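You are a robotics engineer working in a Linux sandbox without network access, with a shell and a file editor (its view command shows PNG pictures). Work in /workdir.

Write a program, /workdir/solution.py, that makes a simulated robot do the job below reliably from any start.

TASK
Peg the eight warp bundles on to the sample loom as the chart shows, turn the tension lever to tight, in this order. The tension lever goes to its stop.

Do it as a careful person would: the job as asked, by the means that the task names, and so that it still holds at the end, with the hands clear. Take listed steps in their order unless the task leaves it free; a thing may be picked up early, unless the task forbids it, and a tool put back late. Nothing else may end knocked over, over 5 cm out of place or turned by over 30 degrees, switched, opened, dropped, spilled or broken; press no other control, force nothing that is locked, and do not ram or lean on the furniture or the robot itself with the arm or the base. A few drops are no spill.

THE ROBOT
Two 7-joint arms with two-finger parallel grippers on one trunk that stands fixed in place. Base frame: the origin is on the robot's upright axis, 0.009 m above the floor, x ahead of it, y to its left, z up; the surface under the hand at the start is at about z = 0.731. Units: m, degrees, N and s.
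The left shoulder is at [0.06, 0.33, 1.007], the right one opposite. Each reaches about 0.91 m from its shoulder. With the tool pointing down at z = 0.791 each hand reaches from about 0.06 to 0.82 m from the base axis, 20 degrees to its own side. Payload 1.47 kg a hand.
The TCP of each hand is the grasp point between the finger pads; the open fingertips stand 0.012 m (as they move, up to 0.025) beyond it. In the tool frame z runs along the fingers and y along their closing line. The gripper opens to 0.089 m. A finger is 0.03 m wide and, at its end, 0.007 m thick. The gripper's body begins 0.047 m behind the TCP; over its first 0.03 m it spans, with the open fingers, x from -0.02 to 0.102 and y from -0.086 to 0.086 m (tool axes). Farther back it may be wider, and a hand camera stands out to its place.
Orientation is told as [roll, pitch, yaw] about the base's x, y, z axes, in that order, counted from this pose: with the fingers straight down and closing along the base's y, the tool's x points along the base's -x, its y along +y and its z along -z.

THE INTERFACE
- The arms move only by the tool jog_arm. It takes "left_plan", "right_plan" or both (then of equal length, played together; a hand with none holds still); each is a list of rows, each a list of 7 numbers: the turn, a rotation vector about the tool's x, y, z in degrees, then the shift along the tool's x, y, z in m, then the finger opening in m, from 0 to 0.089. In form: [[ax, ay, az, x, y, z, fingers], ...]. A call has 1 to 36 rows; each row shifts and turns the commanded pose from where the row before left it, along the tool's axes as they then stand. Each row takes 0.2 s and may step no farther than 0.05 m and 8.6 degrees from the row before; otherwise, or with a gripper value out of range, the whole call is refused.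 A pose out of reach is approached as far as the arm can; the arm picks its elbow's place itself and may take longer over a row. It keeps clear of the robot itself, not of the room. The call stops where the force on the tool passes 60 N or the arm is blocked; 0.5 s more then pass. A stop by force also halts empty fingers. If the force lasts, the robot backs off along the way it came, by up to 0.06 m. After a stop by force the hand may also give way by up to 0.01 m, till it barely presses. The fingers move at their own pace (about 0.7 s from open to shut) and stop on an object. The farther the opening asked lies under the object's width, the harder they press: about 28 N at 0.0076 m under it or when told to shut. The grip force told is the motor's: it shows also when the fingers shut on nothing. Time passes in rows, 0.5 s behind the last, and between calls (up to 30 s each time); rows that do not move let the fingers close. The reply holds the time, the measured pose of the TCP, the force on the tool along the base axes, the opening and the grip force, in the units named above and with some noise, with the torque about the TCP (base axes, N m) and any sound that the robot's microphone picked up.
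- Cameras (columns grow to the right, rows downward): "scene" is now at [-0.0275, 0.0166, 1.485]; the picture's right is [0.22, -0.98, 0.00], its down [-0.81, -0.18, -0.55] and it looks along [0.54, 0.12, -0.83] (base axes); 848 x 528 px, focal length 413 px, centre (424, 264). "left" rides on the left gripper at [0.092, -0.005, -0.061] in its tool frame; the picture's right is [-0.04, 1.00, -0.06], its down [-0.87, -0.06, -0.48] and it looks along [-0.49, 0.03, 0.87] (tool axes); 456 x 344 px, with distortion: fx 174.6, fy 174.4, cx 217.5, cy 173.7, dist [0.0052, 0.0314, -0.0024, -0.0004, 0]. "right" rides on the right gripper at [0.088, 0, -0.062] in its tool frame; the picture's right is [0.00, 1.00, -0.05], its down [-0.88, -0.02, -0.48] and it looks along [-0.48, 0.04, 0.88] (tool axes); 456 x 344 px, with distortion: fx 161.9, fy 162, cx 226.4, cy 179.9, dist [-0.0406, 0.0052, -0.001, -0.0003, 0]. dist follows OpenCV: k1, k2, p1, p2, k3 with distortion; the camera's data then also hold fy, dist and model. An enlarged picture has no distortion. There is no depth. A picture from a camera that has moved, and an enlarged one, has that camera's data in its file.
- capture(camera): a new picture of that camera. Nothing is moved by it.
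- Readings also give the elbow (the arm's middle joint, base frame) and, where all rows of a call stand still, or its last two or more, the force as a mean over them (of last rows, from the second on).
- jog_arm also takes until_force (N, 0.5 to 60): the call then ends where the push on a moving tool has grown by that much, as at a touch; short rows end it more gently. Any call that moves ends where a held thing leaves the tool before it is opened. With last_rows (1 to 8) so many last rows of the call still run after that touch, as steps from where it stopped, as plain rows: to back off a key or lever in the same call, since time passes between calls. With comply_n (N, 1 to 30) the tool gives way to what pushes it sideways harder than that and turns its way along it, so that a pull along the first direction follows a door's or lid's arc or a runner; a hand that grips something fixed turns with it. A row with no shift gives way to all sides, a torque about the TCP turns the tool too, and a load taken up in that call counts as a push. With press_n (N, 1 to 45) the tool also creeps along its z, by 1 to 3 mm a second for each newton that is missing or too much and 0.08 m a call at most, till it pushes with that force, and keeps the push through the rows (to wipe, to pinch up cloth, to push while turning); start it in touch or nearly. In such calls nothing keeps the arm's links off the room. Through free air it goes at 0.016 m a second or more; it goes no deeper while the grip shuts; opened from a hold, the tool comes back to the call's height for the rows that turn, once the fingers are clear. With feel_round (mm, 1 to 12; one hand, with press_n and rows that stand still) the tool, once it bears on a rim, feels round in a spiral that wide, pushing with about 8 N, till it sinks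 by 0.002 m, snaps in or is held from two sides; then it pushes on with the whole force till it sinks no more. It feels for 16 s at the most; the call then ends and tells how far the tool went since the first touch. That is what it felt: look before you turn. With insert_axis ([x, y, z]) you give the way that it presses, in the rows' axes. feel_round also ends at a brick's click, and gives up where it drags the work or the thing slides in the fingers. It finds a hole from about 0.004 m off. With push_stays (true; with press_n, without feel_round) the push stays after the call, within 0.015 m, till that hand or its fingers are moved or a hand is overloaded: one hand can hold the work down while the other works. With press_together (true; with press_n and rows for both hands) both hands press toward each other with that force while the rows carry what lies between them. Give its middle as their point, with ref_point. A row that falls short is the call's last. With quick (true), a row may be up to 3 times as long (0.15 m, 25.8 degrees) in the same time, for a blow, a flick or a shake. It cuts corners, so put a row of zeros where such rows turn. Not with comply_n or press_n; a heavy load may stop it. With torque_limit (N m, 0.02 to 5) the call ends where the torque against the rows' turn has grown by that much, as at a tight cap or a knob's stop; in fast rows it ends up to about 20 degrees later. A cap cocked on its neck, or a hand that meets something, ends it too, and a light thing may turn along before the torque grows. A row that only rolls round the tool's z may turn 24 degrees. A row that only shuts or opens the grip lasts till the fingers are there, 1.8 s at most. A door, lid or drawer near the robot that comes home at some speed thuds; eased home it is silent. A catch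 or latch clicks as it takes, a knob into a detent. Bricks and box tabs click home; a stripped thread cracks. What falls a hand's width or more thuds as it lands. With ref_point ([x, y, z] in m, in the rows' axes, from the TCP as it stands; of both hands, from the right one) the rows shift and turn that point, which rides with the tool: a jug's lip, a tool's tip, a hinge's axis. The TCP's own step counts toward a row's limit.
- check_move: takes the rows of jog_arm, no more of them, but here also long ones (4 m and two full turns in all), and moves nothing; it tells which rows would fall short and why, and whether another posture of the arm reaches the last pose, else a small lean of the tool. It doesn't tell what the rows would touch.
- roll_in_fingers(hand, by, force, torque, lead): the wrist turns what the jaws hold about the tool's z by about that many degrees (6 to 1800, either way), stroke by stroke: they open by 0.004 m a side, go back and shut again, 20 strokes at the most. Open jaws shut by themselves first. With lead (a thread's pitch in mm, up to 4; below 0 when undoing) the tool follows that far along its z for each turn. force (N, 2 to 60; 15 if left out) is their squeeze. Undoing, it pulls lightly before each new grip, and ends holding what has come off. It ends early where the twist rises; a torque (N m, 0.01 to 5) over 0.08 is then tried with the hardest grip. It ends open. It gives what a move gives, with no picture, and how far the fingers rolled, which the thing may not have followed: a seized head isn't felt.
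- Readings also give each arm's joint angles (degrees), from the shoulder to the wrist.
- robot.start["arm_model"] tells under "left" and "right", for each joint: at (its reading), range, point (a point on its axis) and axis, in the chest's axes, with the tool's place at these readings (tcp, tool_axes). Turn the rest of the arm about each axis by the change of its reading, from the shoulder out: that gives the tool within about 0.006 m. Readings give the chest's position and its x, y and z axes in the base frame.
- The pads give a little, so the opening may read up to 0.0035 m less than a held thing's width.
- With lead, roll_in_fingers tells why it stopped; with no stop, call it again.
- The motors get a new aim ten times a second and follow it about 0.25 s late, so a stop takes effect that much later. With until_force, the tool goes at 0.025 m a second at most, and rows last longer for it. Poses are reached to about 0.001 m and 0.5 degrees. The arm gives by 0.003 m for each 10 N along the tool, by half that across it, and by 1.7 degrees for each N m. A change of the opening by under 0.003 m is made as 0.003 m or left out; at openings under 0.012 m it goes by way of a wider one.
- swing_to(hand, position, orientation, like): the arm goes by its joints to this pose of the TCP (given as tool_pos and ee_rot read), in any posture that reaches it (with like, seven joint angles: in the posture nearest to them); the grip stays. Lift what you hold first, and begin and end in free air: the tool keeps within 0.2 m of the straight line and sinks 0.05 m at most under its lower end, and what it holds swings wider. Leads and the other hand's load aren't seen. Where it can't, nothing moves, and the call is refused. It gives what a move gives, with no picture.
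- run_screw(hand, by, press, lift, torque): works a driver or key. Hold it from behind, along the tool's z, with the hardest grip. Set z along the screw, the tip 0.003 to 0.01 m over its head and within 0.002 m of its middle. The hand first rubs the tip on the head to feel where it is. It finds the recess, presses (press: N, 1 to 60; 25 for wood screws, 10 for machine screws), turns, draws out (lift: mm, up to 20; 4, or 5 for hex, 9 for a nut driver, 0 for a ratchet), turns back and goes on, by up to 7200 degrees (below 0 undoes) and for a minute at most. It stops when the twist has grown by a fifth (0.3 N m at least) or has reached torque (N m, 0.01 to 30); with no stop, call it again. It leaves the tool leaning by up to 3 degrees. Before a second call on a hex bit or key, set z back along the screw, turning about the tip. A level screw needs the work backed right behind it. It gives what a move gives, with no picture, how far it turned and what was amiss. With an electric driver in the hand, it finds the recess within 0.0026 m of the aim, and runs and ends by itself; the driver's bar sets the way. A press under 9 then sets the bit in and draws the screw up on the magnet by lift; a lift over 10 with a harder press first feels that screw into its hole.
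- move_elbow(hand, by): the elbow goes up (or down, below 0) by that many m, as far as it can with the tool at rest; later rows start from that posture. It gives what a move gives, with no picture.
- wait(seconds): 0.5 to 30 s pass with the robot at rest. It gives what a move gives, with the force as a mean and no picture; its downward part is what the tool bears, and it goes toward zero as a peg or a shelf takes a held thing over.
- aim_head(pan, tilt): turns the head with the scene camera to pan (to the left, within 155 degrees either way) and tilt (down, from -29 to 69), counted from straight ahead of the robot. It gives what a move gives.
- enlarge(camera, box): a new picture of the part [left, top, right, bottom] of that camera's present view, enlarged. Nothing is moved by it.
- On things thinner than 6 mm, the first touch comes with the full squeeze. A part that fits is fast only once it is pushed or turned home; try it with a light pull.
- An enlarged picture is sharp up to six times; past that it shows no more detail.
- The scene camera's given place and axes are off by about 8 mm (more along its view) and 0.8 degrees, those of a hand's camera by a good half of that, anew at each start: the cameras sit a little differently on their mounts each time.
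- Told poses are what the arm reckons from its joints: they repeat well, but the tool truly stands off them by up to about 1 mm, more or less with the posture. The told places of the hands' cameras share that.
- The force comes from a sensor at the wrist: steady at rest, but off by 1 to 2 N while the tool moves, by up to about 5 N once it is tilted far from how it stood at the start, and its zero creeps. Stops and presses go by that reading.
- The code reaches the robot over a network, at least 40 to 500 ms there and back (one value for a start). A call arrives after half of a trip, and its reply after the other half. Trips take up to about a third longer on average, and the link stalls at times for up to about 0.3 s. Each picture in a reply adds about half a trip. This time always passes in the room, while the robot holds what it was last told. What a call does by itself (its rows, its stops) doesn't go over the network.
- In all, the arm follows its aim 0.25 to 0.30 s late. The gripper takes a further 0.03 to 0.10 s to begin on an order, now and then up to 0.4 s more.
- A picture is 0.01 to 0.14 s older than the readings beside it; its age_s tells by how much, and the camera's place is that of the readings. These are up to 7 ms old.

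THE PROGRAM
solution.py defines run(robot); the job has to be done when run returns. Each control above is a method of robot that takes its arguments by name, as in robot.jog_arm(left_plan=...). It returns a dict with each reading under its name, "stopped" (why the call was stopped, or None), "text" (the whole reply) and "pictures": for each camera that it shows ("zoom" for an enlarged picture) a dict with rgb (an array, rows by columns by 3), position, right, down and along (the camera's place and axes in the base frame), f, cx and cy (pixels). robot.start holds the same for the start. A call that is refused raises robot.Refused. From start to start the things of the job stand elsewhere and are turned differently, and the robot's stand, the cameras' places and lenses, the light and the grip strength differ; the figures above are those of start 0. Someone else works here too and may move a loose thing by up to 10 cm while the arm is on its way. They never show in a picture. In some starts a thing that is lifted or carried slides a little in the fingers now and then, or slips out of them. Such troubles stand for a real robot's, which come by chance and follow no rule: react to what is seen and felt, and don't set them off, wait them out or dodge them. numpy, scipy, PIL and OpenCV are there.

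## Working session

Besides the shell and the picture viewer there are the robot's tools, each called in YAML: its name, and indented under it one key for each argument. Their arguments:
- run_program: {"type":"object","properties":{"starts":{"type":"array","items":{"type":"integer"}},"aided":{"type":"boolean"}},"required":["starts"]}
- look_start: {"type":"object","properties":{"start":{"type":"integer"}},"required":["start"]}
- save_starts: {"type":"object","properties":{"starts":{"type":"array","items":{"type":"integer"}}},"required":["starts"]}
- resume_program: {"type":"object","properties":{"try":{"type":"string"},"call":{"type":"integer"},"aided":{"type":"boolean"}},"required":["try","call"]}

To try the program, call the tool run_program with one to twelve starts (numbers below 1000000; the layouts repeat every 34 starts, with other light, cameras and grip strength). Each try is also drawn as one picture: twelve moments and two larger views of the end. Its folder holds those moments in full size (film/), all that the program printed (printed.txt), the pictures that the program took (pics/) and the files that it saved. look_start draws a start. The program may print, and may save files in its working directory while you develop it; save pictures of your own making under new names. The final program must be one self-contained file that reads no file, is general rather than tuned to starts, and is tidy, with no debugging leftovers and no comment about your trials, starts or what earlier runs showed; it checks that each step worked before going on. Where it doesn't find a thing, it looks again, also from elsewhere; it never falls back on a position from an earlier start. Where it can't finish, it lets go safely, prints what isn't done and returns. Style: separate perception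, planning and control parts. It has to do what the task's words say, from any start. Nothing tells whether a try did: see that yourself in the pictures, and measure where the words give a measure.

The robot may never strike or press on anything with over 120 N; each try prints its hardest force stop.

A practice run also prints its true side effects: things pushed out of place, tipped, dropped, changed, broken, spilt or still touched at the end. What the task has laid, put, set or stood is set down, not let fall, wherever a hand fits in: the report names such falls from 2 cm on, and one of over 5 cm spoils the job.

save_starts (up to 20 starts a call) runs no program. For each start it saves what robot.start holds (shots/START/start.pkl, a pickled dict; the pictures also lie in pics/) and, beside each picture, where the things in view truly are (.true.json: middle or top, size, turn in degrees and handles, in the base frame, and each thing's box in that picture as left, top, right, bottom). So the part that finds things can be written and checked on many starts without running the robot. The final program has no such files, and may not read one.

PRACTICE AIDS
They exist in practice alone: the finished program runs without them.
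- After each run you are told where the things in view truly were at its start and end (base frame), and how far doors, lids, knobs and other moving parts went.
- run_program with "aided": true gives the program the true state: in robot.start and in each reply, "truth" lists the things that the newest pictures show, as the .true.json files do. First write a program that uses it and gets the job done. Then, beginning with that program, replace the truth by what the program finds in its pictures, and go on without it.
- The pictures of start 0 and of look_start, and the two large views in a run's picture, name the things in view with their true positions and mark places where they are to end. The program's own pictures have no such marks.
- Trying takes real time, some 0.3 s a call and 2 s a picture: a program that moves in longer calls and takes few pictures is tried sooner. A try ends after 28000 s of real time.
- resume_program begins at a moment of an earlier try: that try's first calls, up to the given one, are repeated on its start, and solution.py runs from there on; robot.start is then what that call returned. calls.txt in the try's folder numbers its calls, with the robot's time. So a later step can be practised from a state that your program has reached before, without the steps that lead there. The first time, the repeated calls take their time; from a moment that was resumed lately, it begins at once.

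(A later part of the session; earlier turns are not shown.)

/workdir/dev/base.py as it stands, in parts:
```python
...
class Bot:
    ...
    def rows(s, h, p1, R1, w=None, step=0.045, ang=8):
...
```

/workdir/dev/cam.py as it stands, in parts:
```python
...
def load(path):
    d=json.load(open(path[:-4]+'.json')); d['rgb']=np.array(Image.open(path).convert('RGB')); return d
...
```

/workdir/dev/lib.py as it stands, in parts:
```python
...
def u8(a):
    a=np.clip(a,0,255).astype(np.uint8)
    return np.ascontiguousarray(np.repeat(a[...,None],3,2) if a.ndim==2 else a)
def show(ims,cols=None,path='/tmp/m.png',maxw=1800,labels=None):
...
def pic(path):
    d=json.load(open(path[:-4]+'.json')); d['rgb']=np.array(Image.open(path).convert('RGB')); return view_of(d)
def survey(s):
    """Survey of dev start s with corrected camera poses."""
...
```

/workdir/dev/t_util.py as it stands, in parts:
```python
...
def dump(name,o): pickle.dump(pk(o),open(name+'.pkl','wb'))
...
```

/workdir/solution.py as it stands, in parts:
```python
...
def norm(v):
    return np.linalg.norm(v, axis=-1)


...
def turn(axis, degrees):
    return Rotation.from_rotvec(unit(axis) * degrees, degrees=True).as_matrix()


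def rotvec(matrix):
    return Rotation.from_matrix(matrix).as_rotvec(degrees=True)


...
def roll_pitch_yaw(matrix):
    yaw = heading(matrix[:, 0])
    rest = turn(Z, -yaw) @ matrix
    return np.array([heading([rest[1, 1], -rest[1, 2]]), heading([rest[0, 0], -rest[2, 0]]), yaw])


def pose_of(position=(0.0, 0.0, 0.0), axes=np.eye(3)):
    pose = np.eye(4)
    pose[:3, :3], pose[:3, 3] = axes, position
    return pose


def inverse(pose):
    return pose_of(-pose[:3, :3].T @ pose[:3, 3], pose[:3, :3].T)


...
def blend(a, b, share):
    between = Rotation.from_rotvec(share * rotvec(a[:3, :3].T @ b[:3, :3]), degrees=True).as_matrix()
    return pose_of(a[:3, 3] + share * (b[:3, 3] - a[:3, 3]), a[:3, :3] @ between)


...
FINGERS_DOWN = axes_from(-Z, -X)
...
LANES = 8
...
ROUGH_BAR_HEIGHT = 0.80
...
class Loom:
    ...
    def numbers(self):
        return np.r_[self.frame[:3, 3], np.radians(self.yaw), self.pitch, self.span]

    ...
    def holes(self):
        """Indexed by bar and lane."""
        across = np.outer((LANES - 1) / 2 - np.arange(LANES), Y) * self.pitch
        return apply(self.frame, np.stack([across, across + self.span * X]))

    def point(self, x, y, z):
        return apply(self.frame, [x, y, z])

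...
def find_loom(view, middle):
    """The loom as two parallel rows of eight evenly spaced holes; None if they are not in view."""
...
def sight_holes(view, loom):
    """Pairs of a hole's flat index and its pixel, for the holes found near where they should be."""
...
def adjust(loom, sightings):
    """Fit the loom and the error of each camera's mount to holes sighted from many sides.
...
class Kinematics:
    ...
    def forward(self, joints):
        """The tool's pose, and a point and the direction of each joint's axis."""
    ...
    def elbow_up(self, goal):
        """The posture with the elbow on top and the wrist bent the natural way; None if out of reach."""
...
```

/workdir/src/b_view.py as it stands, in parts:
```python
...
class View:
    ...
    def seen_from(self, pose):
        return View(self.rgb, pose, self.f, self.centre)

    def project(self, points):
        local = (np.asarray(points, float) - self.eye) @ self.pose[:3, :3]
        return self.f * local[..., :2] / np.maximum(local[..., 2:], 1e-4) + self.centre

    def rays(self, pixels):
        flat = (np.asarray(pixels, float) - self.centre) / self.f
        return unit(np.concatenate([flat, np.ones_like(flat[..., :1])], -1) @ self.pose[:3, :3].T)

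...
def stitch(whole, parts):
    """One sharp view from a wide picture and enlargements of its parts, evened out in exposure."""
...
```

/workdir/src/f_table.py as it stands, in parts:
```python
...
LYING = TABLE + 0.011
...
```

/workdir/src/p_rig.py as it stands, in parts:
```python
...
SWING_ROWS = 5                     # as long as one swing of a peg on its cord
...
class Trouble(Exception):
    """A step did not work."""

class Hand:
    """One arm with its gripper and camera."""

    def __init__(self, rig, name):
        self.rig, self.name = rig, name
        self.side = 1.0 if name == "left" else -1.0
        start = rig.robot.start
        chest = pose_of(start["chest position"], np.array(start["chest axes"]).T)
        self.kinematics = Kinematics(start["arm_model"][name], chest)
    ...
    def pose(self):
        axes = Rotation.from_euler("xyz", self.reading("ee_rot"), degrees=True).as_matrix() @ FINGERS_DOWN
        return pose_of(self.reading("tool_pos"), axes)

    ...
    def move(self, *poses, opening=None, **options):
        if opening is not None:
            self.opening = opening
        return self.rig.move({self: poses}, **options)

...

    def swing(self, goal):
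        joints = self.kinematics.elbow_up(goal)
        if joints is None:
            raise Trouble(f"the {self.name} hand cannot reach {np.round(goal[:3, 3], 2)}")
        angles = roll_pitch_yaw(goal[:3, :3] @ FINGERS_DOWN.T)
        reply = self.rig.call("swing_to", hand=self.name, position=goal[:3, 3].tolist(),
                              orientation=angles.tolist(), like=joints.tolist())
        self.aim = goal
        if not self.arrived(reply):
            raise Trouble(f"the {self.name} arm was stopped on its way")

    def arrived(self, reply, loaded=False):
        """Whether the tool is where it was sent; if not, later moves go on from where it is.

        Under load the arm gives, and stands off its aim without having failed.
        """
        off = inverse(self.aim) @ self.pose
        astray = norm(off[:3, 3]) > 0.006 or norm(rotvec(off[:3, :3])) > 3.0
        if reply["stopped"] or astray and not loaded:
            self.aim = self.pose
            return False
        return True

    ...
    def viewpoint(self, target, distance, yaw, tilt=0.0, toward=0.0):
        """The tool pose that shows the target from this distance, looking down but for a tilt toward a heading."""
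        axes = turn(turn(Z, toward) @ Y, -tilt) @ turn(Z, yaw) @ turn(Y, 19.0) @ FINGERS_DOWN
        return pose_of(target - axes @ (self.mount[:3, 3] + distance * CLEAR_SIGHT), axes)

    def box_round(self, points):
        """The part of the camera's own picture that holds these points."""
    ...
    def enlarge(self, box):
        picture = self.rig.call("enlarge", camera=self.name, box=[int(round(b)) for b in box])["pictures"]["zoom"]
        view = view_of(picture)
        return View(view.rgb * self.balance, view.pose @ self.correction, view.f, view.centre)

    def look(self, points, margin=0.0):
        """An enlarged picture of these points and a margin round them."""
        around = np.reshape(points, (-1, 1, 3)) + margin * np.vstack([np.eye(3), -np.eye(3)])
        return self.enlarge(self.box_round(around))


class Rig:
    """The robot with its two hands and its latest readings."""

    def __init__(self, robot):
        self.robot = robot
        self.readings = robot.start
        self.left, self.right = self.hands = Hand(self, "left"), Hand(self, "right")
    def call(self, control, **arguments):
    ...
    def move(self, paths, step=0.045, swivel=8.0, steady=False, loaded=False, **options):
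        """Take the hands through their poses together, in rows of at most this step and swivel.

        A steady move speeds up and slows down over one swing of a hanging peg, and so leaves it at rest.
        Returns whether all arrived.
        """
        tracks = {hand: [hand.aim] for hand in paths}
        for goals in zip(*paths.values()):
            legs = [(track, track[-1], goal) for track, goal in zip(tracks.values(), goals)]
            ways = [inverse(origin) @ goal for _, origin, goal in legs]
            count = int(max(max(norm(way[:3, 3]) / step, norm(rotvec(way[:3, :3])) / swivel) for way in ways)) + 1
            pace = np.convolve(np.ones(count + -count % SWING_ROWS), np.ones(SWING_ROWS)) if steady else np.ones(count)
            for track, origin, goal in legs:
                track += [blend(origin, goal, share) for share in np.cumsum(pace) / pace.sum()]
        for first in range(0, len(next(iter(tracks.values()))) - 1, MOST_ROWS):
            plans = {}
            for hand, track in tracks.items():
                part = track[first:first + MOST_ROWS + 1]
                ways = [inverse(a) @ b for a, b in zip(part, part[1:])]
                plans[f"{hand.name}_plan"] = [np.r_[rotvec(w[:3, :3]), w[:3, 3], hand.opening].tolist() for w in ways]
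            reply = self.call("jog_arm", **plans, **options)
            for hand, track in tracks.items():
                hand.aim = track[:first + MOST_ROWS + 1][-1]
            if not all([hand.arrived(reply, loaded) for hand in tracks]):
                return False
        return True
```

```bash
cd /workdir && cat > dev/e_chart.py <<'EOF'
exec(open('dev/lib.py').read())
ims=[]; res=pickle.load(open('/tmp/pegs.pkl','rb')); im=np.zeros((600,800,3),np.uint8); pals={}
for s in range(12):
    v=survey(s)['chart','left']; c=list(ladders(v)); p=pals[s]=read_chart(v)
    a=u8(square_on(v,c[0])); a[::3,np.linspace(25,367,8).round().astype(int)]=0; ims.append(a)
    if p is None: print(s,'none'); continue
    for q in p: t=tint(q); cv2.drawMarker(im,(int(400+t[0]*480),int(300-t[1]*480)),(255,255,255),1,7)
    g=[]
    for h in ('left','right'):
        fs=[f[4] for f in res[s,h] if f[2]>0.5]; bal=PEG_WOOD/np.median([f[0]/f[0][0] for f in fs],0)
        for f in fs: t=tint(f[1]*bal); cv2.circle(im,(int(400+t[0]*480),int(300-t[1]*480)),3,tuple(float(x) for x in f[1]),-1)
        l,d=nearest_lane(np.array([f[1]*bal for f in fs]),p); g+=[''.join(map(str,np.sort(l))),round(float(d.max()),2)]
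    print(s,len(c),g)
pickle.dump(pals,open('/tmp/pals.pkl','wb'))
show([np.hstack([np.vstack([np.hstack(ims[i:i+3]) for i in (0,3,6,9)]),np.vstack([im,np.zeros((200,800,3))])])],maxw=1500)
EOF
python dev/e_chart.py | tail -8
```

```text
2 7 ['0022477', 0.05, '11335566', 0.07]
3 8 ['00224477', 0.09, '1135566', 0.09]
4 none
5 10 ['00224477', 0.08, '11335566', 0.06]
6 9 ['00224477', 0.09, '11335566', 0.11]
7 10 ['00224477', 0.05, '11335566', 0.06]
8 9 ['00224477', 0.08, '11335566', 0.09]
9 10 ['00224477', 0.07, '11335566', 0.07]Traceback (most recent call last):
  File "/workdir/dev/e_chart.py", line 5, in <module>
    a=u8(square_on(v,c[0])); a[::3,np.linspace(25,367,8).round().astype(int)]=0; ims.append(a)
  File "<string>", line 12, in u8
    return _wrapfunc(a, 'clip', a_min, a_max, out=out, **kwargs)
    return _wrapit(obj, method, *args, **kwds)
    result = getattr(arr, method)(*args, **kwds)
    return um.clip(a, min, max, out=out, **kwargs)
           ~~~~~~~^^^^^^^^^^^^^^^^^^^^^^^^^^^^^^^^
TypeError: '>=' not supported between instances of 'NoneType' and 'int'
```

View /tmp/m.png

```text
The path /tmp/m.png does not exist. Please provide a valid path.
```

```bash
cd /workdir && rm -f /tmp/m.png; python -c "
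exec(open('dev/lib.py').read())
ims=[]
for s in (4,10,11,1):
    v=survey(s)['chart','left']; c=list(ladders(v)); a=u8(v.rgb); cv2.drawContours(a,c[:1],-1,(0,255,0),1); cv2.drawContours(a,c[-1:],-1,(255,0,0),1); ims.append(a)
    q=[x for x in (square_on(v,o) for o in c) if x is not None]; a=u8(q[-1]); a[::3,np.linspace(25,367,8).round().astype(int)]=0; ims.append(a); print(s,len(c),len(q),read_chart(v) is not None)
show(ims,4,maxw=1500)
"
```

```text
4 10 10 False
10 10 9 True
11 10 10 True
1 10 10 True
```

View /tmp/m.png

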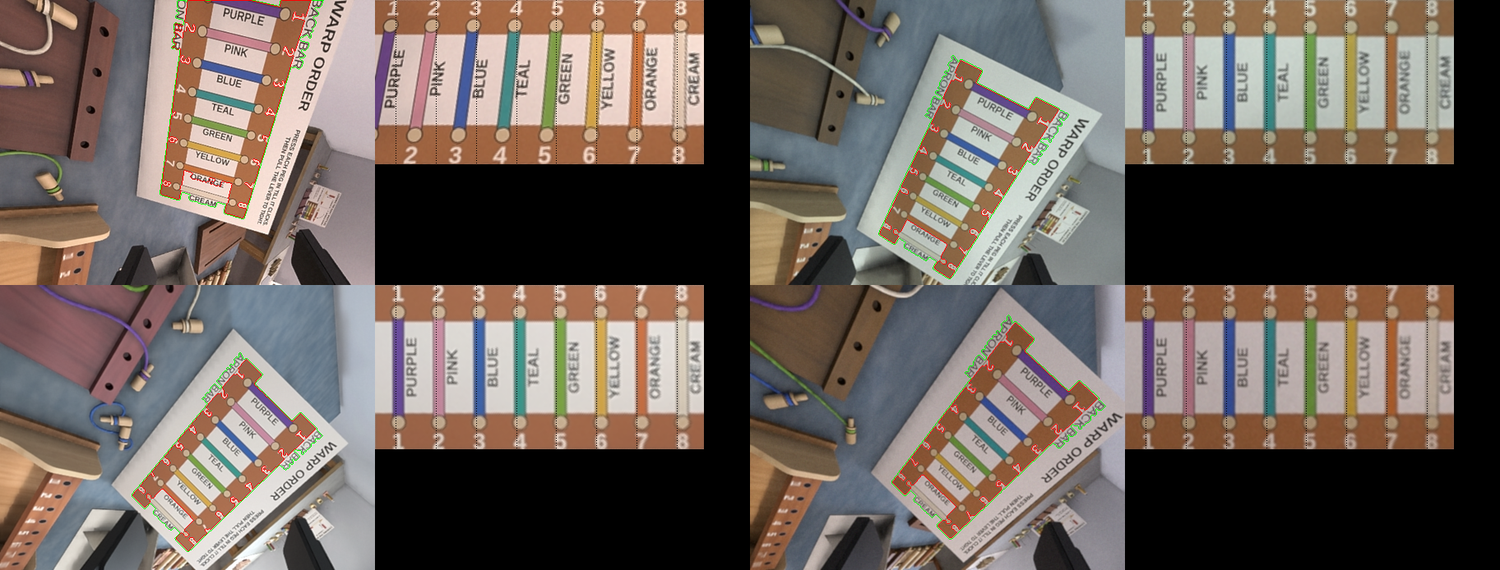

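```bash
cd /workdir && python - <<'EOF'
s=open('src/e_chart.py').read()
s=s.replace('''        stripes = np.linspace(25, 367, LANES).round().astype(int)
''','''        dots = ndimage.gaussian_filter1d(drawing[np.r_[29:37, 164:172]].mean((0, 2)), 4.0)
        stripes = max((np.linspace(first, last, LANES).round().astype(int)
                       for first in range(20, 37) for last in range(365, 382)), key=lambda columns: dots[columns].sum())
''')
s=s.replace('''        if is_plain and min(''','''        is_dotted = np.all(dots[stripes] > 1.15 * dots[stripes - 18])
        if is_plain and is_dotted and min(''')
open('src/e_chart.py','w').write(s)

s=open('src/p_rig.py').read()
i=s.index("    def swing(self, goal):"); j=s.index("    def arrived(")
s=s[:i]+'''    def posture(self, goal):
        joints = self.kinematics.elbow_up(goal)
        if joints is None:
            raise Trouble(f"the {self.name} hand cannot reach {np.round(goal[:3, 3], 2)}")
        return joints

    def swing(self, goal):
        """Go briskly through free air, and end with the elbow up."""
        joints, angles = self.posture(goal), roll_pitch_yaw(goal[:3, :3] @ FINGERS_DOWN.T)
        try:
            reply = self.rig.call("swing_to", hand=self.name, position=goal[:3, 3].tolist(),
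                                  orientation=angles.tolist(), like=joints.tolist())
        except Trouble:
            arrived = self.carry(goal)
        else:
            self.aim = goal
            arrived = self.arrived(reply)
        if not arrived:
            raise Trouble(f"the {self.name} arm was stopped on its way")

    def carry(self, goal):
        """Go straight and steadily, turning the way round that the wrist allows."""
        first, last = self.joints, self.posture(goal)

        def axes(share):
            return self.kinematics.forward(first + share * (last - first))[0][:3, :3]

        rough = [axes(share) for share in np.linspace(0.0, 1.0, 11)]
        sweep = 10 * max(norm(rotvec(a.T @ b)) for a, b in zip(rough, rough[1:]))
        ends = [pose_of(pose[:3, 3], modelled.T @ pose[:3, :3]) for pose, modelled in ((self.aim, rough[0]), (goal, rough[-1]))]
        track = []
        for share in pace(max(norm(goal[:3, 3] - self.aim[:3, 3]) / 0.035, sweep / 7.5), steady=True):
            rest = blend(*ends, share)
            track.append(pose_of(rest[:3, 3], axes(share) @ rest[:3, :3]))
        return self.move(*track)

'''+s[j:]
s=s.replace('''            count = int(max(max(norm(way[:3, 3]) / step, norm(rotvec(way[:3, :3])) / swivel) for way in ways)) + 1
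            pace = np.convolve(np.ones(count + -count % SWING_ROWS), np.ones(SWING_ROWS)) if steady else np.ones(count)
            for track, origin, goal in legs:
                track += [blend(origin, goal, share) for share in np.cumsum(pace) / pace.sum()]
''','''            rows = max(max(norm(way[:3, 3]) / step, norm(rotvec(way[:3, :3])) / swivel) for way in ways)
            for track, origin, goal in legs:
                track += [blend(origin, goal, share) for share in pace(rows, steady)]
''')
s=s.replace('''        A steady move speeds up and slows down over one swing of a hanging peg, and so leaves it at rest.
''','')
s=s.replace('''class Hand:''','''def pace(rows, steady):
    """The share of a move that is done after each of at least so many rows.

    A steady move speeds up and slows down over one swing of a hanging peg, and so leaves it at rest.
    """
    count = int(rows) + 1
    speeds = np.convolve(np.ones(count + -count % SWING_ROWS), np.ones(SWING_ROWS)) if steady else np.ones(count)
    return np.cumsum(speeds) / speeds.sum()


class Hand:''')
s=s.replace('''        return self.enlarge(self.box_round(around))
''','''        return self.enlarge(self.box_round(around))

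    def look_sharply(self, points):
        """A picture of these points, put together from enlargements of its quarters."""
        left, top, right, bottom = box = self.box_round(points)
        x, y = (left + right) / 2, (top + bottom) / 2
        return stitch(self.enlarge(box), [self.enlarge([a, c, b, d]) for a, b in ((left, x + 2), (x - 2, right))
                                          for c, d in ((top, y + 2), (y - 2, bottom))])
''')
open('src/p_rig.py','w').write(s)
s=open('src/b_view.py').read()
s=s.replace('''    def project(self, points):''','''    def within(self, frame):
        """The same picture, for points given in this frame."""
        return self.seen_from(inverse(frame) @ self.pose)

    def project(self, points):''')
open('src/b_view.py','w').write(s)
EOF
cat > src/q_setup.py <<'EOF'
# ======================================================================================
# Control: getting to know the workplace
# ======================================================================================

def park(hand):
    goal = pose_of([0.42, 0.04 + 0.40 * hand.side, 1.10], turn(Z, -60.0 * hand.side) @ FINGERS_DOWN)
    if not np.allclose(hand.aim, goal):
        hand.swing(goal)


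def locate_loom(rig):
    park(rig.right)
    for x, y, distance, tilt in ((0.5, 0.08, 0.40, 0), (0.5, 0.08, 0.33, 20), (0.5, -0.1, 0.38, 10),
                                 (0.5, 0.26, 0.38, 10), (0.62, 0.08, 0.38, 25)):
        middle = np.array([x, y, ROUGH_BAR_HEIGHT])
        rig.left.swing(rig.left.viewpoint(middle, distance, -80.0, tilt))
        loom = find_loom(rig.left.look(middle, 0.27), middle)
        if loom is not None:
            return loom
    raise Trouble("the loom was not found")


def measure_loom(rig, loom):
    """Sight the holes from many sides, which also tells how each camera sits on its hand."""
    middle = loom.holes.mean((0, 1))
    sightings, miss = {hand: [] for hand in rig.hands}, np.inf
    for hand in reversed(rig.hands):
        park(hand.other)
        for distance, yaw, tilt, sway in ((0.25, 35, 30, 0), (0.22, 70, 35, -60), (0.34, 100, 25, 0), (0.22, 130, 30, 70),
                                          (0.21, 185, 0, 0), (0.25, 110, 10, 0), (0.28, 60, 15, -30), (0.23, 90, 20, 30)):
            bearing = hand.bearing(middle)
            goal = hand.viewpoint(middle, distance, bearing - hand.side * yaw, tilt, bearing + hand.side * sway)
            if len(sightings[hand]) == 5 or hand.kinematics.elbow_up(goal) is None:
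                continue
            hand.swing(goal)
            view = hand.look(loom.holes, 0.025)
            found = sight_holes(view, loom)
            if len(found) >= 6:
                sightings[hand].append((view.seen_from(view.pose @ inverse(hand.correction)), found))
                loom, corrections, miss = adjust(loom, sightings)
                for camera, correction in corrections.items():
                    camera.correction = correction
    if miss > 0.001 or min(map(len, sightings.values())) < 3:
        raise Trouble("the loom's holes could not be measured")
    return loom


def study_chart(hand, loom):
    """The colours of the lanes, from the chart that stands behind the loom."""
    for y, distance, tilt, yaw in ((0.32, 0.42, 50, 70), (0.36, 0.46, 58, 90), (0.22, 0.42, 45, 60),
                                   (0.0, 0.50, 55, 70), (-0.25, 0.55, 60, 70)):
        target = loom.point(0.40, y, 0.04)
        goal = hand.viewpoint(target, distance, hand.bearing(target) - hand.side * yaw, tilt, hand.bearing(target))
        if hand.kinematics.elbow_up(goal) is None:
            continue
        hand.swing(goal)
        wide = hand.look(target, 0.3)
        for outline in list(ladders(wide))[::3]:
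            palette = read_chart(hand.look(wide.eye + distance * wide.rays(outline), 0.03))
            if palette is not None:
                return palette
    raise Trouble("the chart could not be read")


EOF
cat > dev/t_survey2.py <<'EOF'
def run(robot):
    rig=Rig(robot); L,R=rig.hands; out={}
    try:
        loom=measure_loom(rig,locate_loom(rig)); out['loom']=loom.numbers(); out['corr']={h.name:h.correction for h in rig.hands}
        out['palette']=study_chart(L,loom)
        for name,h,y,half,d in (('left',L,0.35,0.27,0.44),('right',R,-0.35,0.27,0.44),('middle',L,0.0,0.22,0.42)):
            if name=='middle':
                t=loom.point(-0.03,-0.157,0.03); R.swing(R.viewpoint(t,0.24,loom.yaw+90,40,loom.yaw+90)); out['lever']=R.look(t,0.075).within(loom.frame); park(R)
            h.swing(h.viewpoint(loom.point(0.12,y,LYING),d,loom.yaw-h.side*90))
            out[name]=h.look_sharply([loom.point(x,y+dy,LYING) for x in (-0.14,0.40) for dy in (-half,half)]).within(loom.frame)
    finally: dump('survey',out)
EOF
cat src/[a-q]_*.py dev/t_util.py dev/t_survey2.py > solution.py; python -c "exec(open('dev/lib.py').read())"
```

```text
(no output)
```

run_program:
  starts: [0,1,2,3,4,5,6,7,8,9,10,11]

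```text
start 0: the program ran to its end; ended at 65 s after 49 calls; force stops 0; side effects: none; picture: runs/017_start0/film.png
truly, at the start (base frame, m): warp bundle middle [0.52, 0.491, 0.74]; warp peg middle [0.56, 0.601, 0.744], turned 131.0 degrees; warp peg middle [0.48, 0.381, 0.738], turned -49.0 degrees; warp bundle middle [0.532, -0.129, 0.74]; warp peg middle [0.502, -0.217, 0.744], turned 134.0 degrees; warp peg middle [0.532, -0.016, 0.738], turned 153.0 degrees; warp bundle middle [0.59, 0.553, 0.743]; warp peg middle [0.479, 0.535, 0.744], turned -97.0 degrees; warp peg middle [0.701, 0.548, 0.738], turned -150.0 degrees; warp bundle middle [0.602, -0.172, 0.744]; warp peg middle [0.496, -0.147, 0.744], turned 155.0 degrees; warp peg middle [0.709, -0.178, 0.738], turned 165.0 degrees; warp bundle middle [0.548, 0.341, 0.733]; warp peg middle [0.435, 0.363, 0.738], turned 107.0 degrees; warp peg middle [0.669, 0.334, 0.738], turned -89.0 degrees; warp bundle middle [0.314, -0.078, 0.707]
truly, at the end (base frame, m): warp bundle middle [0.52, 0.491, 0.74]; warp peg middle [0.56, 0.601, 0.744], turned 131.0 degrees; warp peg middle [0.48, 0.381, 0.738], turned -49.0 degrees; warp bundle middle [0.532, -0.129, 0.74]; warp peg middle [0.502, -0.217, 0.744], turned 134.0 degrees; warp peg middle [0.532, -0.016, 0.738], turned 153.0 degrees; warp bundle middle [0.59, 0.553, 0.743]; warp peg middle [0.479, 0.535, 0.744], turned -97.0 degrees; warp peg middle [0.701, 0.548, 0.738], turned -150.0 degrees; warp bundle middle [0.602, -0.172, 0.744]; warp peg middle [0.496, -0.147, 0.744], turned 155.0 degrees; warp peg middle [0.709, -0.178, 0.738], turned 165.0 degrees; warp bundle middle [0.548, 0.341, 0.733]; warp peg middle [0.435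, 0.363, 0.738], turned 107.0 degrees; warp peg middle [0.669, 0.334, 0.738], turned -89.0 degrees; warp bundle middle [0.314, -0.078, 0.707]

start 1: the program ran to its end; ended at 66 s after 49 calls; force stops 0; side effects: none; picture: runs/017_start1/film.png
truly, at the start (base frame, m): warp bundle middle [0.478, 0.448, 0.739]; warp peg middle [0.416, 0.471, 0.744], turned 61.0 degrees; warp peg middle [0.531, 0.511, 0.744], turned 11.0 degrees; warp bundle middle [0.629, -0.241, 0.748]; warp peg middle [0.574, -0.257, 0.744], turned -157.0 degrees; warp peg middle [0.734, -0.235, 0.738], turned -59.0 degrees; warp bundle middle [0.448, 0.362, 0.734]; warp peg middle [0.333, 0.373, 0.738], turned 169.0 degrees; warp peg middle [0.565, 0.354, 0.738], turned -42.0 degrees; warp bundle middle [0.592, -0.24, 0.741]; warp peg middle [0.608, -0.331, 0.738], turned -60.0 degrees; warp peg middle [0.607, -0.22, 0.744], turned -20.0 degrees; warp bundle middle [0.539, 0.388, 0.737]; warp peg middle [0.421, 0.41, 0.744], turned 129.0 degrees; warp peg middle [0.655, 0.354, 0.738], turned -151.0 degrees; warp bundle middle [0.545, -0.161, 0.743]
truly, at the end (base frame, m): warp bundle middle [0.478, 0.448, 0.739]; warp peg middle [0.416, 0.471, 0.744], turned 61.0 degrees; warp peg middle [0.531, 0.511, 0.744], turned 11.0 degrees; warp bundle middle [0.629, -0.241, 0.748]; warp peg middle [0.574, -0.257, 0.744], turned -157.0 degrees; warp peg middle [0.734, -0.235, 0.738], turned -59.0 degrees; warp bundle middle [0.448, 0.362, 0.734]; warp peg middle [0.333, 0.373, 0.738], turned 169.0 degrees; warp peg middle [0.565, 0.354, 0.738], turned -42.0 degrees; warp bundle middle [0.592, -0.24, 0.741]; warp peg middle [0.608, -0.331, 0.738], turned -60.0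 degrees; warp peg middle [0.607, -0.22, 0.744], turned -20.0 degrees; warp bundle middle [0.539, 0.388, 0.737]; warp peg middle [0.421, 0.41, 0.744], turned 129.0 degrees; warp peg middle [0.655, 0.354, 0.738], turned -151.0 degrees; warp bundle middle [0.545, -0.161, 0.743]

start 2: the program ran to its end; ended at 58 s after 49 calls; force stops 0; side effects: none; picture: runs/017_start2/film.png
truly, at the start (base frame, m): warp bundle middle [0.562, 0.382, 0.76]; warp peg middle [0.453, 0.383, 0.761], turned -80.0 degrees; warp peg middle [0.672, 0.379, 0.755], turned 98.0 degrees; warp bundle middle [0.612, -0.245, 0.76]; warp peg middle [0.506, -0.28, 0.761], turned -104.0 degrees; warp peg middle [0.719, -0.226, 0.755], turned 167.0 degrees; warp bundle middle [0.564, 0.533, 0.761]; warp peg middle [0.509, 0.485, 0.761], turned -98.0 degrees; warp peg middle [0.668, 0.546, 0.755], turned -79.0 degrees; warp bundle middle [0.605, -0.067, 0.75]; warp peg middle [0.497, -0.097, 0.755], turned -75.0 degrees; warp peg middle [0.719, -0.048, 0.755], turned 30.0 degrees; warp bundle middle [0.575, 0.627, 0.75]; warp peg middle [0.626, 0.647, 0.755], turned -52.0 degrees; warp peg middle [0.525, 0.577, 0.755], turned -165.0 degrees; warp bundle middle [0.552, -0.245, 0.758]
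truly, at the end (base frame, m): warp bundle middle [0.562, 0.382, 0.76]; warp peg middle [0.453, 0.383, 0.761], turned -80.0 degrees; warp peg middle [0.672, 0.379, 0.755], turned 98.0 degrees; warp bundle middle [0.612, -0.245, 0.76]; warp peg middle [0.506, -0.28, 0.761], turned -104.0 degrees; warp peg middle [0.719, -0.226, 0.755], turned 167.0 degrees; warp bundle middle [0.564, 0.533, 0.761]; warp peg middle [0.509, 0.485, 0.761], turned -98.0 degrees; warp peg middle [0.668, 0.546, 0.755], turned -79.0 degrees; warp bundle middle [0.605, -0.067, 0.75]; warp peg middle [0.497, -0.097, 0.755], turned -75.0 degrees; warp peg middle [0.719, -0.048, 0.755], turned 30.0 degrees; warp bundle middle [0.575, 0.627, 0.75]; warp peg middle [0.626, 0.647, 0.755], turned -52.0 degrees; warp peg middle [0.525, 0.577, 0.755], turned -165.0 degrees; warp bundle middle [0.552, -0.245, 0.758]

start 3: the program ran to its end; ended at 65 s after 49 calls; force stops 0; side effects: none; picture: runs/017_start3/film.png
truly, at the start (base frame, m): warp bundle middle [0.582, 0.537, 0.753]; warp peg middle [0.622, 0.478, 0.758], turned -19.0 degrees; warp peg middle [0.587, 0.612, 0.752], turned -1.0 degrees; warp bundle middle [0.574, -0.279, 0.752]; warp peg middle [0.511, -0.353, 0.752], turned -91.0 degrees; warp peg middle [0.662, -0.291, 0.757], turned -43.0 degrees; warp bundle middle [0.598, 0.526, 0.758]; warp peg middle [0.491, 0.473, 0.758], turned 112.0 degrees; warp peg middle [0.697, 0.582, 0.752], turned -155.0 degrees; warp bundle middle [0.77, -0.003, 0.752]; warp peg middle [0.745, -0.01, 0.757], turned 31.0 degrees; warp peg middle [0.774, 0.053, 0.752], turned 170.0 degrees; warp bundle middle [0.397, 0.485, 0.759]; warp peg middle [0.368, 0.544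, 0.752], turned 99.0 degrees; warp peg middle [0.364, 0.497, 0.752], turned 2.0 degrees; warp bundle middle [0.483, -0.281, 0.755]
truly, at the end (base frame, m): warp bundle middle [0.582, 0.537, 0.753]; warp peg middle [0.622, 0.478, 0.758], turned -19.0 degrees; warp peg middle [0.587, 0.612, 0.752], turned -1.0 degrees; warp bundle middle [0.574, -0.279, 0.752]; warp peg middle [0.511, -0.353, 0.752], turned -91.0 degrees; warp peg middle [0.662, -0.291, 0.757], turned -43.0 degrees; warp bundle middle [0.598, 0.526, 0.758]; warp peg middle [0.491, 0.473, 0.758], turned 112.0 degrees; warp peg middle [0.697, 0.582, 0.752], turned -155.0 degrees; warp bundle middle [0.77, -0.003, 0.752]; warp peg middle [0.745, -0.01, 0.757], turned 31.0 degrees; warp peg middle [0.774, 0.053, 0.752], turned 170.0 degrees; warp bundle middle [0.397, 0.485, 0.759]; warp peg middle [0.368, 0.544, 0.752], turned 99.0 degrees; warp peg middle [0.364, 0.497, 0.752], turned 2.0 degrees; warp bundle middle [0.483, -0.281, 0.755]

start 4: the program crashed; ended at 55 s after 37 calls; force stops 0; side effects: none; picture: runs/017_start4/film.png
truly, at the start (base frame, m): warp bundle middle [0.444, 0.461, 0.753]; warp peg middle [0.413, 0.572, 0.752], turned 46.0 degrees; warp peg middle [0.496, 0.406, 0.759], turned -62.0 degrees; warp bundle middle [0.343, -0.274, 0.748]; warp peg middle [0.336, -0.28, 0.752], turned 129.0 degrees; warp peg middle [0.319, -0.311, 0.752], turned -106.0 degrees; warp bundle middle [0.416, 0.476, 0.753]; warp peg middle [0.385, 0.501, 0.758], turned 4.0 degrees; warp peg middle [0.402, 0.377, 0.758], turned -143.0 degrees; warp bundle middle [0.571, -0.246, 0.758]; warp peg middle [0.466, -0.226, 0.758], turned 154.0 degrees; warp peg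 middle [0.674, -0.21, 0.752], turned -63.0 degrees; warp bundle middle [0.48, 0.286, 0.747]; warp peg middle [0.414, 0.285, 0.752], turned 154.0 degrees; warp peg middle [0.547, 0.276, 0.752], turned -142.0 degrees; warp bundle middle [0.568, -0.015, 0.769]
truly, at the end (base frame, m): warp bundle middle [0.444, 0.461, 0.753]; warp peg middle [0.413, 0.572, 0.752], turned 46.0 degrees; warp peg middle [0.496, 0.406, 0.759], turned -62.0 degrees; warp bundle middle [0.343, -0.274, 0.748]; warp peg middle [0.336, -0.28, 0.752], turned 129.0 degrees; warp peg middle [0.319, -0.311, 0.752], turned -106.0 degrees; warp bundle middle [0.416, 0.476, 0.753]; warp peg middle [0.385, 0.501, 0.758], turned 4.0 degrees; warp peg middle [0.402, 0.377, 0.758], turned -143.0 degrees; warp bundle middle [0.571, -0.246, 0.758]; warp peg middle [0.466, -0.226, 0.758], turned 154.0 degrees; warp peg middle [0.674, -0.21, 0.752], turned -63.0 degrees; warp bundle middle [0.48, 0.286, 0.747]; warp peg middle [0.414, 0.285, 0.752], turned 154.0 degrees; warp peg middle [0.547, 0.276, 0.752], turned -142.0 degrees; warp bundle middle [0.568, -0.015, 0.769]
Traceback (most recent call last):
  File "solution.py", line 985, in run
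    loom=measure_loom(rig,locate_loom(rig)); out['loom']=loom.numbers(); out['corr']={h.name:h.correction for h in rig.hands}
  File "solution.py", line 913, in measure_loom
    raise Trouble("the loom's holes could not be measured")
<run_path>.Trouble: the loom's holes could not be measured

start 5: the program ran to its end; ended at 72 s after 49 calls; force stops 0; side effects: none; picture: runs/017_start5/film.png
truly, at the start (base frame, m): warp bundle middle [0.595, 0.366, 0.745]; warp peg middle [0.483, 0.38, 0.746], turned -145.0 degrees; warp peg middle [0.702, 0.355, 0.74], turned 61.0 degrees; warp bundle middle [0.513, -0.21, 0.74]; warp peg middle [0.519, -0.091, 0.74], turned 143.0 degrees; warp peg middle [0.514, -0.328, 0.747], turned -59.0 degrees; warp bundle middle [0.605, 0.48, 0.745]; warp peg middle [0.512, 0.498, 0.746], turned 139.0 degrees; warp peg middle [0.702, 0.473, 0.74], turned -168.0 degrees; warp bundle middle [0.641, -0.322, 0.737]; warp peg middle [0.65, -0.315, 0.74], turned 33.0 degrees; warp peg middle [0.655, -0.279, 0.74], turned 168.0 degrees; warp bundle middle [0.458, 0.521, 0.743]; warp peg middle [0.512, 0.591, 0.74], turned -7.0 degrees; warp peg middle [0.38, 0.494, 0.74], turned -79.0 degrees; warp bundle middle [0.468, -0.377, 0.734]
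truly, at the end (base frame, m): warp bundle middle [0.595, 0.366, 0.745]; warp peg middle [0.483, 0.38, 0.746], turned -145.0 degrees; warp peg middle [0.702, 0.355, 0.74], turned 61.0 degrees; warp bundle middle [0.513, -0.21, 0.74]; warp peg middle [0.519, -0.091, 0.74], turned 143.0 degrees; warp peg middle [0.514, -0.328, 0.747], turned -59.0 degrees; warp bundle middle [0.605, 0.48, 0.745]; warp peg middle [0.512, 0.498, 0.746], turned 139.0 degrees; warp peg middle [0.702, 0.473, 0.74], turned -168.0 degrees; warp bundle middle [0.641, -0.322, 0.737]; warp peg middle [0.65, -0.315, 0.74], turned 33.0 degrees; warp peg middle [0.655, -0.279, 0.74], turned 168.0 degrees; warp bundle middle [0.458, 0.521, 0.743]; warp peg middle [0.512, 0.591, 0.74], turned -7.0 degrees; warp peg middle [0.38, 0.494, 0.74], turned -79.0 degrees; warp bundle middle [0.468, -0.377, 0.734]

start 6: the program ran to its end; ended at 62 s after 50 calls; force stops 0; side effects: none; picture: runs/017_start6/film.png
truly, at the start (base frame, m): warp bundle middle [0.487, 0.422, 0.754]; warp peg middle [0.37, 0.405, 0.755], turned -16.0 degrees; warp peg middle [0.598, 0.428, 0.749], turned 121.0 degrees; warp bundle middle [0.371, -0.239, 0.755]; warp peg middle [0.357, -0.352, 0.749], turned 120.0 degrees; warp peg middle [0.386, -0.126, 0.755], turned -40.0 degrees; warp bundle middle [0.329, 0.452, 0.76]; warp peg middle [0.311, 0.357, 0.749], turned 80.0 degrees; warp peg middle [0.388, 0.477, 0.755], turned -31.0 degrees; warp bundle middle [0.525, -0.192, 0.755]; warp peg middle [0.405, -0.199, 0.755], turned -67.0 degrees; warp peg middle [0.637, -0.193, 0.749], turned -134.0 degrees; warp bundle middle [0.445, 0.422, 0.754]; warp peg middle [0.36, 0.459, 0.755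], turned -179.0 degrees; warp peg middle [0.472, 0.448, 0.755], turned 99.0 degrees; warp bundle middle [0.415, -0.233, 0.749]
truly, at the end (base frame, m): warp bundle middle [0.487, 0.422, 0.754]; warp peg middle [0.37, 0.405, 0.755], turned -16.0 degrees; warp peg middle [0.598, 0.428, 0.749], turned 121.0 degrees; warp bundle middle [0.371, -0.239, 0.755]; warp peg middle [0.357, -0.352, 0.749], turned 120.0 degrees; warp peg middle [0.386, -0.126, 0.755], turned -40.0 degrees; warp bundle middle [0.329, 0.452, 0.76]; warp peg middle [0.311, 0.357, 0.749], turned 80.0 degrees; warp peg middle [0.388, 0.477, 0.755], turned -31.0 degrees; warp bundle middle [0.525, -0.192, 0.755]; warp peg middle [0.405, -0.199, 0.755], turned -67.0 degrees; warp peg middle [0.637, -0.193, 0.749], turned -134.0 degrees; warp bundle middle [0.445, 0.422, 0.754]; warp peg middle [0.36, 0.459, 0.755], turned -179.0 degrees; warp peg middle [0.472, 0.448, 0.755], turned 99.0 degrees; warp bundle middle [0.415, -0.233, 0.749]

start 7: the program ran to its end; ended at 64 s after 49 calls; force stops 0; side effects: none; picture: runs/017_start7/film.png
truly, at the start (base frame, m): warp bundle middle [0.417, 0.43, 0.753]; warp peg middle [0.343, 0.473, 0.758], turned -128.0 degrees; warp peg middle [0.47, 0.471, 0.758], turned 98.0 degrees; warp bundle middle [0.553, -0.299, 0.756]; warp peg middle [0.485, -0.363, 0.752], turned -77.0 degrees; warp peg middle [0.658, -0.297, 0.752], turned -178.0 degrees; warp bundle middle [0.402, 0.415, 0.754]; warp peg middle [0.392, 0.397, 0.758], turned 6.0 degrees; warp peg middle [0.424, 0.332, 0.752], turned -75.0 degrees; warp bundle middle [0.41, -0.103, 0.755]; warp peg middle [0.329, -0.103, 0.752], turned -79.0 degrees; warp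 peg middle [0.439, -0.06, 0.752], turned 176.0 degrees; warp bundle middle [0.431, 0.308, 0.747]; warp peg middle [0.317, 0.295, 0.752], turned 153.0 degrees; warp peg middle [0.505, 0.338, 0.752], turned 109.0 degrees; warp bundle middle [0.478, -0.354, 0.75]
truly, at the end (base frame, m): warp bundle middle [0.417, 0.43, 0.753]; warp peg middle [0.343, 0.473, 0.758], turned -128.0 degrees; warp peg middle [0.47, 0.471, 0.758], turned 98.0 degrees; warp bundle middle [0.553, -0.299, 0.756]; warp peg middle [0.485, -0.363, 0.752], turned -77.0 degrees; warp peg middle [0.658, -0.297, 0.752], turned -178.0 degrees; warp bundle middle [0.402, 0.415, 0.754]; warp peg middle [0.392, 0.397, 0.758], turned 6.0 degrees; warp peg middle [0.424, 0.332, 0.752], turned -75.0 degrees; warp bundle middle [0.41, -0.103, 0.755]; warp peg middle [0.329, -0.103, 0.752], turned -79.0 degrees; warp peg middle [0.439, -0.06, 0.752], turned 176.0 degrees; warp bundle middle [0.431, 0.308, 0.747]; warp peg middle [0.317, 0.295, 0.752], turned 153.0 degrees; warp peg middle [0.505, 0.338, 0.752], turned 109.0 degrees; warp bundle middle [0.478, -0.354, 0.75]

start 8: the program ran to its end; ended at 68 s after 49 calls; force stops 0; side effects: none; picture: runs/017_start8/film.png
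truly, at the start (base frame, m): warp bundle middle [0.495, 0.384, 0.756]; warp peg middle [0.488, 0.38, 0.756], turned -7.0 degrees; warp peg middle [0.57, 0.356, 0.75], turned -124.0 degrees; warp bundle middle [0.562, -0.274, 0.757]; warp peg middle [0.454, -0.289, 0.756], turned 158.0 degrees; warp peg middle [0.65, -0.308, 0.75], turned 131.0 degrees; warp bundle middle [0.458, 0.375, 0.755]; warp peg middle [0.53, 0.322, 0.75], turned 52.0 degrees; warp peg middle [0.435, 0.385, 0.759], turned -153.0 degrees; warp bundle middle [0.54, -0.238, 0.756]; warp peg middle [0.433, -0.276, 0.756], turned -176.0 degrees; warp peg middle [0.656, -0.223, 0.75], turned -86.0 degrees; warp bundle middle [0.491, 0.365, 0.756]; warp peg middle [0.401, 0.371, 0.756], turned 109.0 degrees; warp peg middle [0.604, 0.388, 0.75], turned 76.0 degrees; warp bundle middle [0.628, -0.322, 0.752]
truly, at the end (base frame, m): warp bundle middle [0.495, 0.384, 0.756]; warp peg middle [0.488, 0.38, 0.756], turned -7.0 degrees; warp peg middle [0.57, 0.356, 0.75], turned -124.0 degrees; warp bundle middle [0.562, -0.274, 0.757]; warp peg middle [0.454, -0.289, 0.756], turned 158.0 degrees; warp peg middle [0.65, -0.308, 0.75], turned 131.0 degrees; warp bundle middle [0.458, 0.375, 0.755]; warp peg middle [0.53, 0.322, 0.75], turned 52.0 degrees; warp peg middle [0.435, 0.385, 0.759], turned -153.0 degrees; warp bundle middle [0.54, -0.238, 0.756]; warp peg middle [0.433, -0.276, 0.756], turned -176.0 degrees; warp peg middle [0.656, -0.223, 0.75], turned -86.0 degrees; warp bundle middle [0.491, 0.365, 0.756]; warp peg middle [0.401, 0.371, 0.756], turned 109.0 degrees; warp peg middle [0.604, 0.388, 0.75], turned 76.0 degrees; warp bundle middle [0.628, -0.322, 0.752]

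start 9: the program ran to its end; ended at 78 s after 49 calls; force stops 0; side effects: none; picture: runs/017_start9/film.png
truly, at the start (base frame, m): warp bundle middle [0.542, 0.38, 0.744]; warp peg middle [0.441, 0.418, 0.744], turned 175.0 degrees; warp peg middle [0.651, 0.364, 0.738], turned 137.0 degrees; warp bundle middle [0.65, -0.284, 0.747]; warp peg middle [0.702, -0.34, 0.738], turned 148.0 degrees; warp peg middle [0.681, -0.286, 0.738], turned 60.0 degrees; warp bundle middle [0.549, 0.484, 0.744]; warp peg middle [0.469, 0.454, 0.744], turned -3.0 degrees; warp peg middle [0.652, 0.507, 0.738], turned 179.0 degrees; warp bundle middle [0.574, -0.231, 0.744]; warp peg middle [0.463, -0.265, 0.744], turned 33.0 degrees; warp peg middle [0.684, -0.224, 0.738], turned 166.0 degrees; warp bundle middle [0.499, 0.285, 0.733]; warp peg middle [0.439, 0.289, 0.738], turned 97.0 degrees; warp peg middle [0.603, 0.283, 0.738], turned 34.0 degrees; warp bundle middle [0.562, -0.165, 0.739]
truly, at the end (base frame, m): warp bundle middle [0.542, 0.38, 0.744]; warp peg middle [0.441, 0.418, 0.744], turned 175.0 degrees; warp peg middle [0.651, 0.364, 0.738], turned 137.0 degrees; warp bundle middle [0.65, -0.284, 0.747]; warp peg middle [0.702, -0.34, 0.738], turned 148.0 degrees; warp peg middle [0.681, -0.286, 0.738], turned 60.0 degrees; warp bundle middle [0.549, 0.484, 0.744]; warp peg middle [0.469, 0.454, 0.744], turned -3.0 degrees; warp peg middle [0.652, 0.507, 0.738], turned 179.0 degrees; warp bundle middle [0.574, -0.231, 0.744]; warp peg middle [0.463, -0.265, 0.744], turned 33.0 degrees; warp peg middle [0.684, -0.224, 0.738], turned 166.0 degrees; warp bundle middle [0.499, 0.285, 0.733]; warp peg middle [0.439, 0.289, 0.738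], turned 97.0 degrees; warp peg middle [0.603, 0.283, 0.738], turned 34.0 degrees; warp bundle middle [0.562, -0.165, 0.739]

start 10: the program ran to its end; ended at 58 s after 49 calls; force stops 0; side effects: none; picture: runs/017_start10/film.png
truly, at the start (base frame, m): warp bundle middle [0.515, 0.423, 0.746]; warp peg middle [0.611, 0.417, 0.741], turned 162.0 degrees; warp peg middle [0.481, 0.48, 0.741], turned 28.0 degrees; warp bundle middle [0.511, -0.382, 0.746]; warp peg middle [0.424, -0.337, 0.747], turned -160.0 degrees; warp peg middle [0.62, -0.405, 0.741], turned -87.0 degrees; warp bundle middle [0.442, 0.445, 0.74]; warp peg middle [0.479, 0.335, 0.747], turned 122.0 degrees; warp bundle middle [0.356, -0.271, 0.746]; warp peg middle [0.415, -0.195, 0.741], turned 110.0 degrees; warp peg middle [0.261, -0.297, 0.741], turned 17.0 degrees; warp bundle middle [0.381, 0.197, 0.736]; warp peg middle [0.494, 0.183, 0.741], turned -85.0 degrees; warp peg middle [0.263, 0.216, 0.741], turned -106.0 degrees; warp bundle middle [0.341, -0.411, 0.74]; warp peg middle [0.251, -0.468, 0.741], turned -138.0 degrees
truly, at the end (base frame, m): warp bundle middle [0.515, 0.423, 0.746]; warp peg middle [0.611, 0.417, 0.741], turned 162.0 degrees; warp peg middle [0.481, 0.48, 0.741], turned 28.0 degrees; warp bundle middle [0.511, -0.382, 0.746]; warp peg middle [0.424, -0.337, 0.747], turned -160.0 degrees; warp peg middle [0.62, -0.405, 0.741], turned -87.0 degrees; warp bundle middle [0.442, 0.445, 0.74]; warp peg middle [0.479, 0.335, 0.747], turned 122.0 degrees; warp peg middle [0.387, 0.547, 0.741], turned -76.0 degrees; warp bundle middle [0.356, -0.271, 0.746]; warp peg middle [0.415, -0.195, 0.741], turned 110.0 degrees; warp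 peg middle [0.261, -0.297, 0.741], turned 17.0 degrees; warp bundle middle [0.381, 0.197, 0.736]; warp peg middle [0.494, 0.183, 0.741], turned -85.0 degrees; warp peg middle [0.263, 0.216, 0.741], turned -106.0 degrees; warp bundle middle [0.341, -0.411, 0.74]

start 11: the program ran to its end; ended at 62 s after 49 calls; force stops 0; side effects: none; picture: runs/017_start11/film.png
truly, at the start (base frame, m): warp bundle middle [0.604, 0.466, 0.745]; warp peg middle [0.497, 0.483, 0.746], turned 111.0 degrees; warp peg middle [0.698, 0.444, 0.74], turned 0.0 degrees; warp bundle middle [0.595, -0.034, 0.735]; warp peg middle [0.683, -0.009, 0.74], turned 94.0 degrees; warp peg middle [0.575, -0.02, 0.745], turned -6.0 degrees; warp bundle middle [0.713, 0.342, 0.735]; warp peg middle [0.707, 0.357, 0.74], turned -61.0 degrees; warp peg middle [0.732, 0.334, 0.744], turned 51.0 degrees; warp bundle middle [0.632, -0.148, 0.745]; warp peg middle [0.555, -0.189, 0.746], turned -168.0 degrees; warp peg middle [0.732, -0.165, 0.74], turned -166.0 degrees; warp bundle middle [0.592, 0.522, 0.741]; warp peg middle [0.527, 0.451, 0.746], turned 133.0 degrees; warp peg middle [0.608, 0.596, 0.74], turned 70.0 degrees; warp bundle middle [0.448, -0.081, 0.742]
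truly, at the end (base frame, m): warp bundle middle [0.604, 0.466, 0.745]; warp peg middle [0.497, 0.483, 0.746], turned 111.0 degrees; warp peg middle [0.698, 0.444, 0.74], turned 0.0 degrees; warp bundle middle [0.595, -0.034, 0.735]; warp peg middle [0.683, -0.009, 0.74], turned 94.0 degrees; warp peg middle [0.575, -0.02, 0.745], turned -6.0 degrees; warp bundle middle [0.713, 0.342, 0.735]; warp peg middle [0.707, 0.357, 0.74], turned -61.0 degrees; warp peg middle [0.732, 0.334, 0.744], turned 51.0 degrees; warp bundle middle [0.632, -0.148, 0.745]; warp peg middle [0.555, -0.189, 0.746], turned -168.0 degrees; warp peg middle [0.732, -0.165, 0.74], turned -166.0 degrees; warp bundle middle [0.592, 0.522, 0.741]; warp peg middle [0.527, 0.451, 0.746], turned 133.0 degrees; warp peg middle [0.608, 0.596, 0.74], turned 70.0 degrees; warp bundle middle [0.448, -0.081, 0.742]
```

```bash
cd /workdir && cut -d' ' -f4 runs/017_start4/calls.txt | tr '\n' ' '; ls runs/017_start4/pics/*.png | wc -l; rm -f /tmp/m.png; python -c "
exec(open('dev/lib.py').read())
vs=[pic(p) for p in sorted(glob.glob('runs/017_start4/pics/*zoom*.png'))]
mid=np.array([0.5,0.08,0.8]); lo=find_loom(vs[0],mid); print(lo.numbers(), survey(4)['loom'].numbers(), {k:(c[:3,3]*1000).round(1) for k,c in survey(4)['corr'].items()})
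ims=[]
for v in vs[1:13]:
    f=sight_holes(v,lo); a=u8(v.rgb); print(len(f),end=' ')
    for q in v.project(lo.holes.reshape(-1,3)): cv2.circle(a,tuple(int(x) for x in q),2,(0,255,0),-1)
    for k,q in f: cv2.putText(a,str(k%8+1),tuple(int(x) for x in q),0,0.5,(255,255,0),1)
    ims.append(a)
show(ims[:4],4,maxw=1600)
"
```

```text
swing_to swing_to enlarge swing_to swing_to enlarge swing_to enlarge swing_to enlarge swing_to enlarge swing_to enlarge swing_to enlarge swing_to enlarge swing_to enlarge swing_to swing_to enlarge swing_to enlarge swing_to enlarge swing_to enlarge swing_to enlarge swing_to enlarge swing_to enlarge swing_to enlarge 20
[0.3638 0.0716 0.8135 0.1028 0.03   0.2298] [0.3621 0.0739 0.8202 0.1074 0.03   0.23  ] {'left': array([-2.2,  0.3, -7.6]), 'right': array([ 4.4, -1. ,  2.3])}
8 7 11 8 12 11 8 8 15 16 16 14 
```

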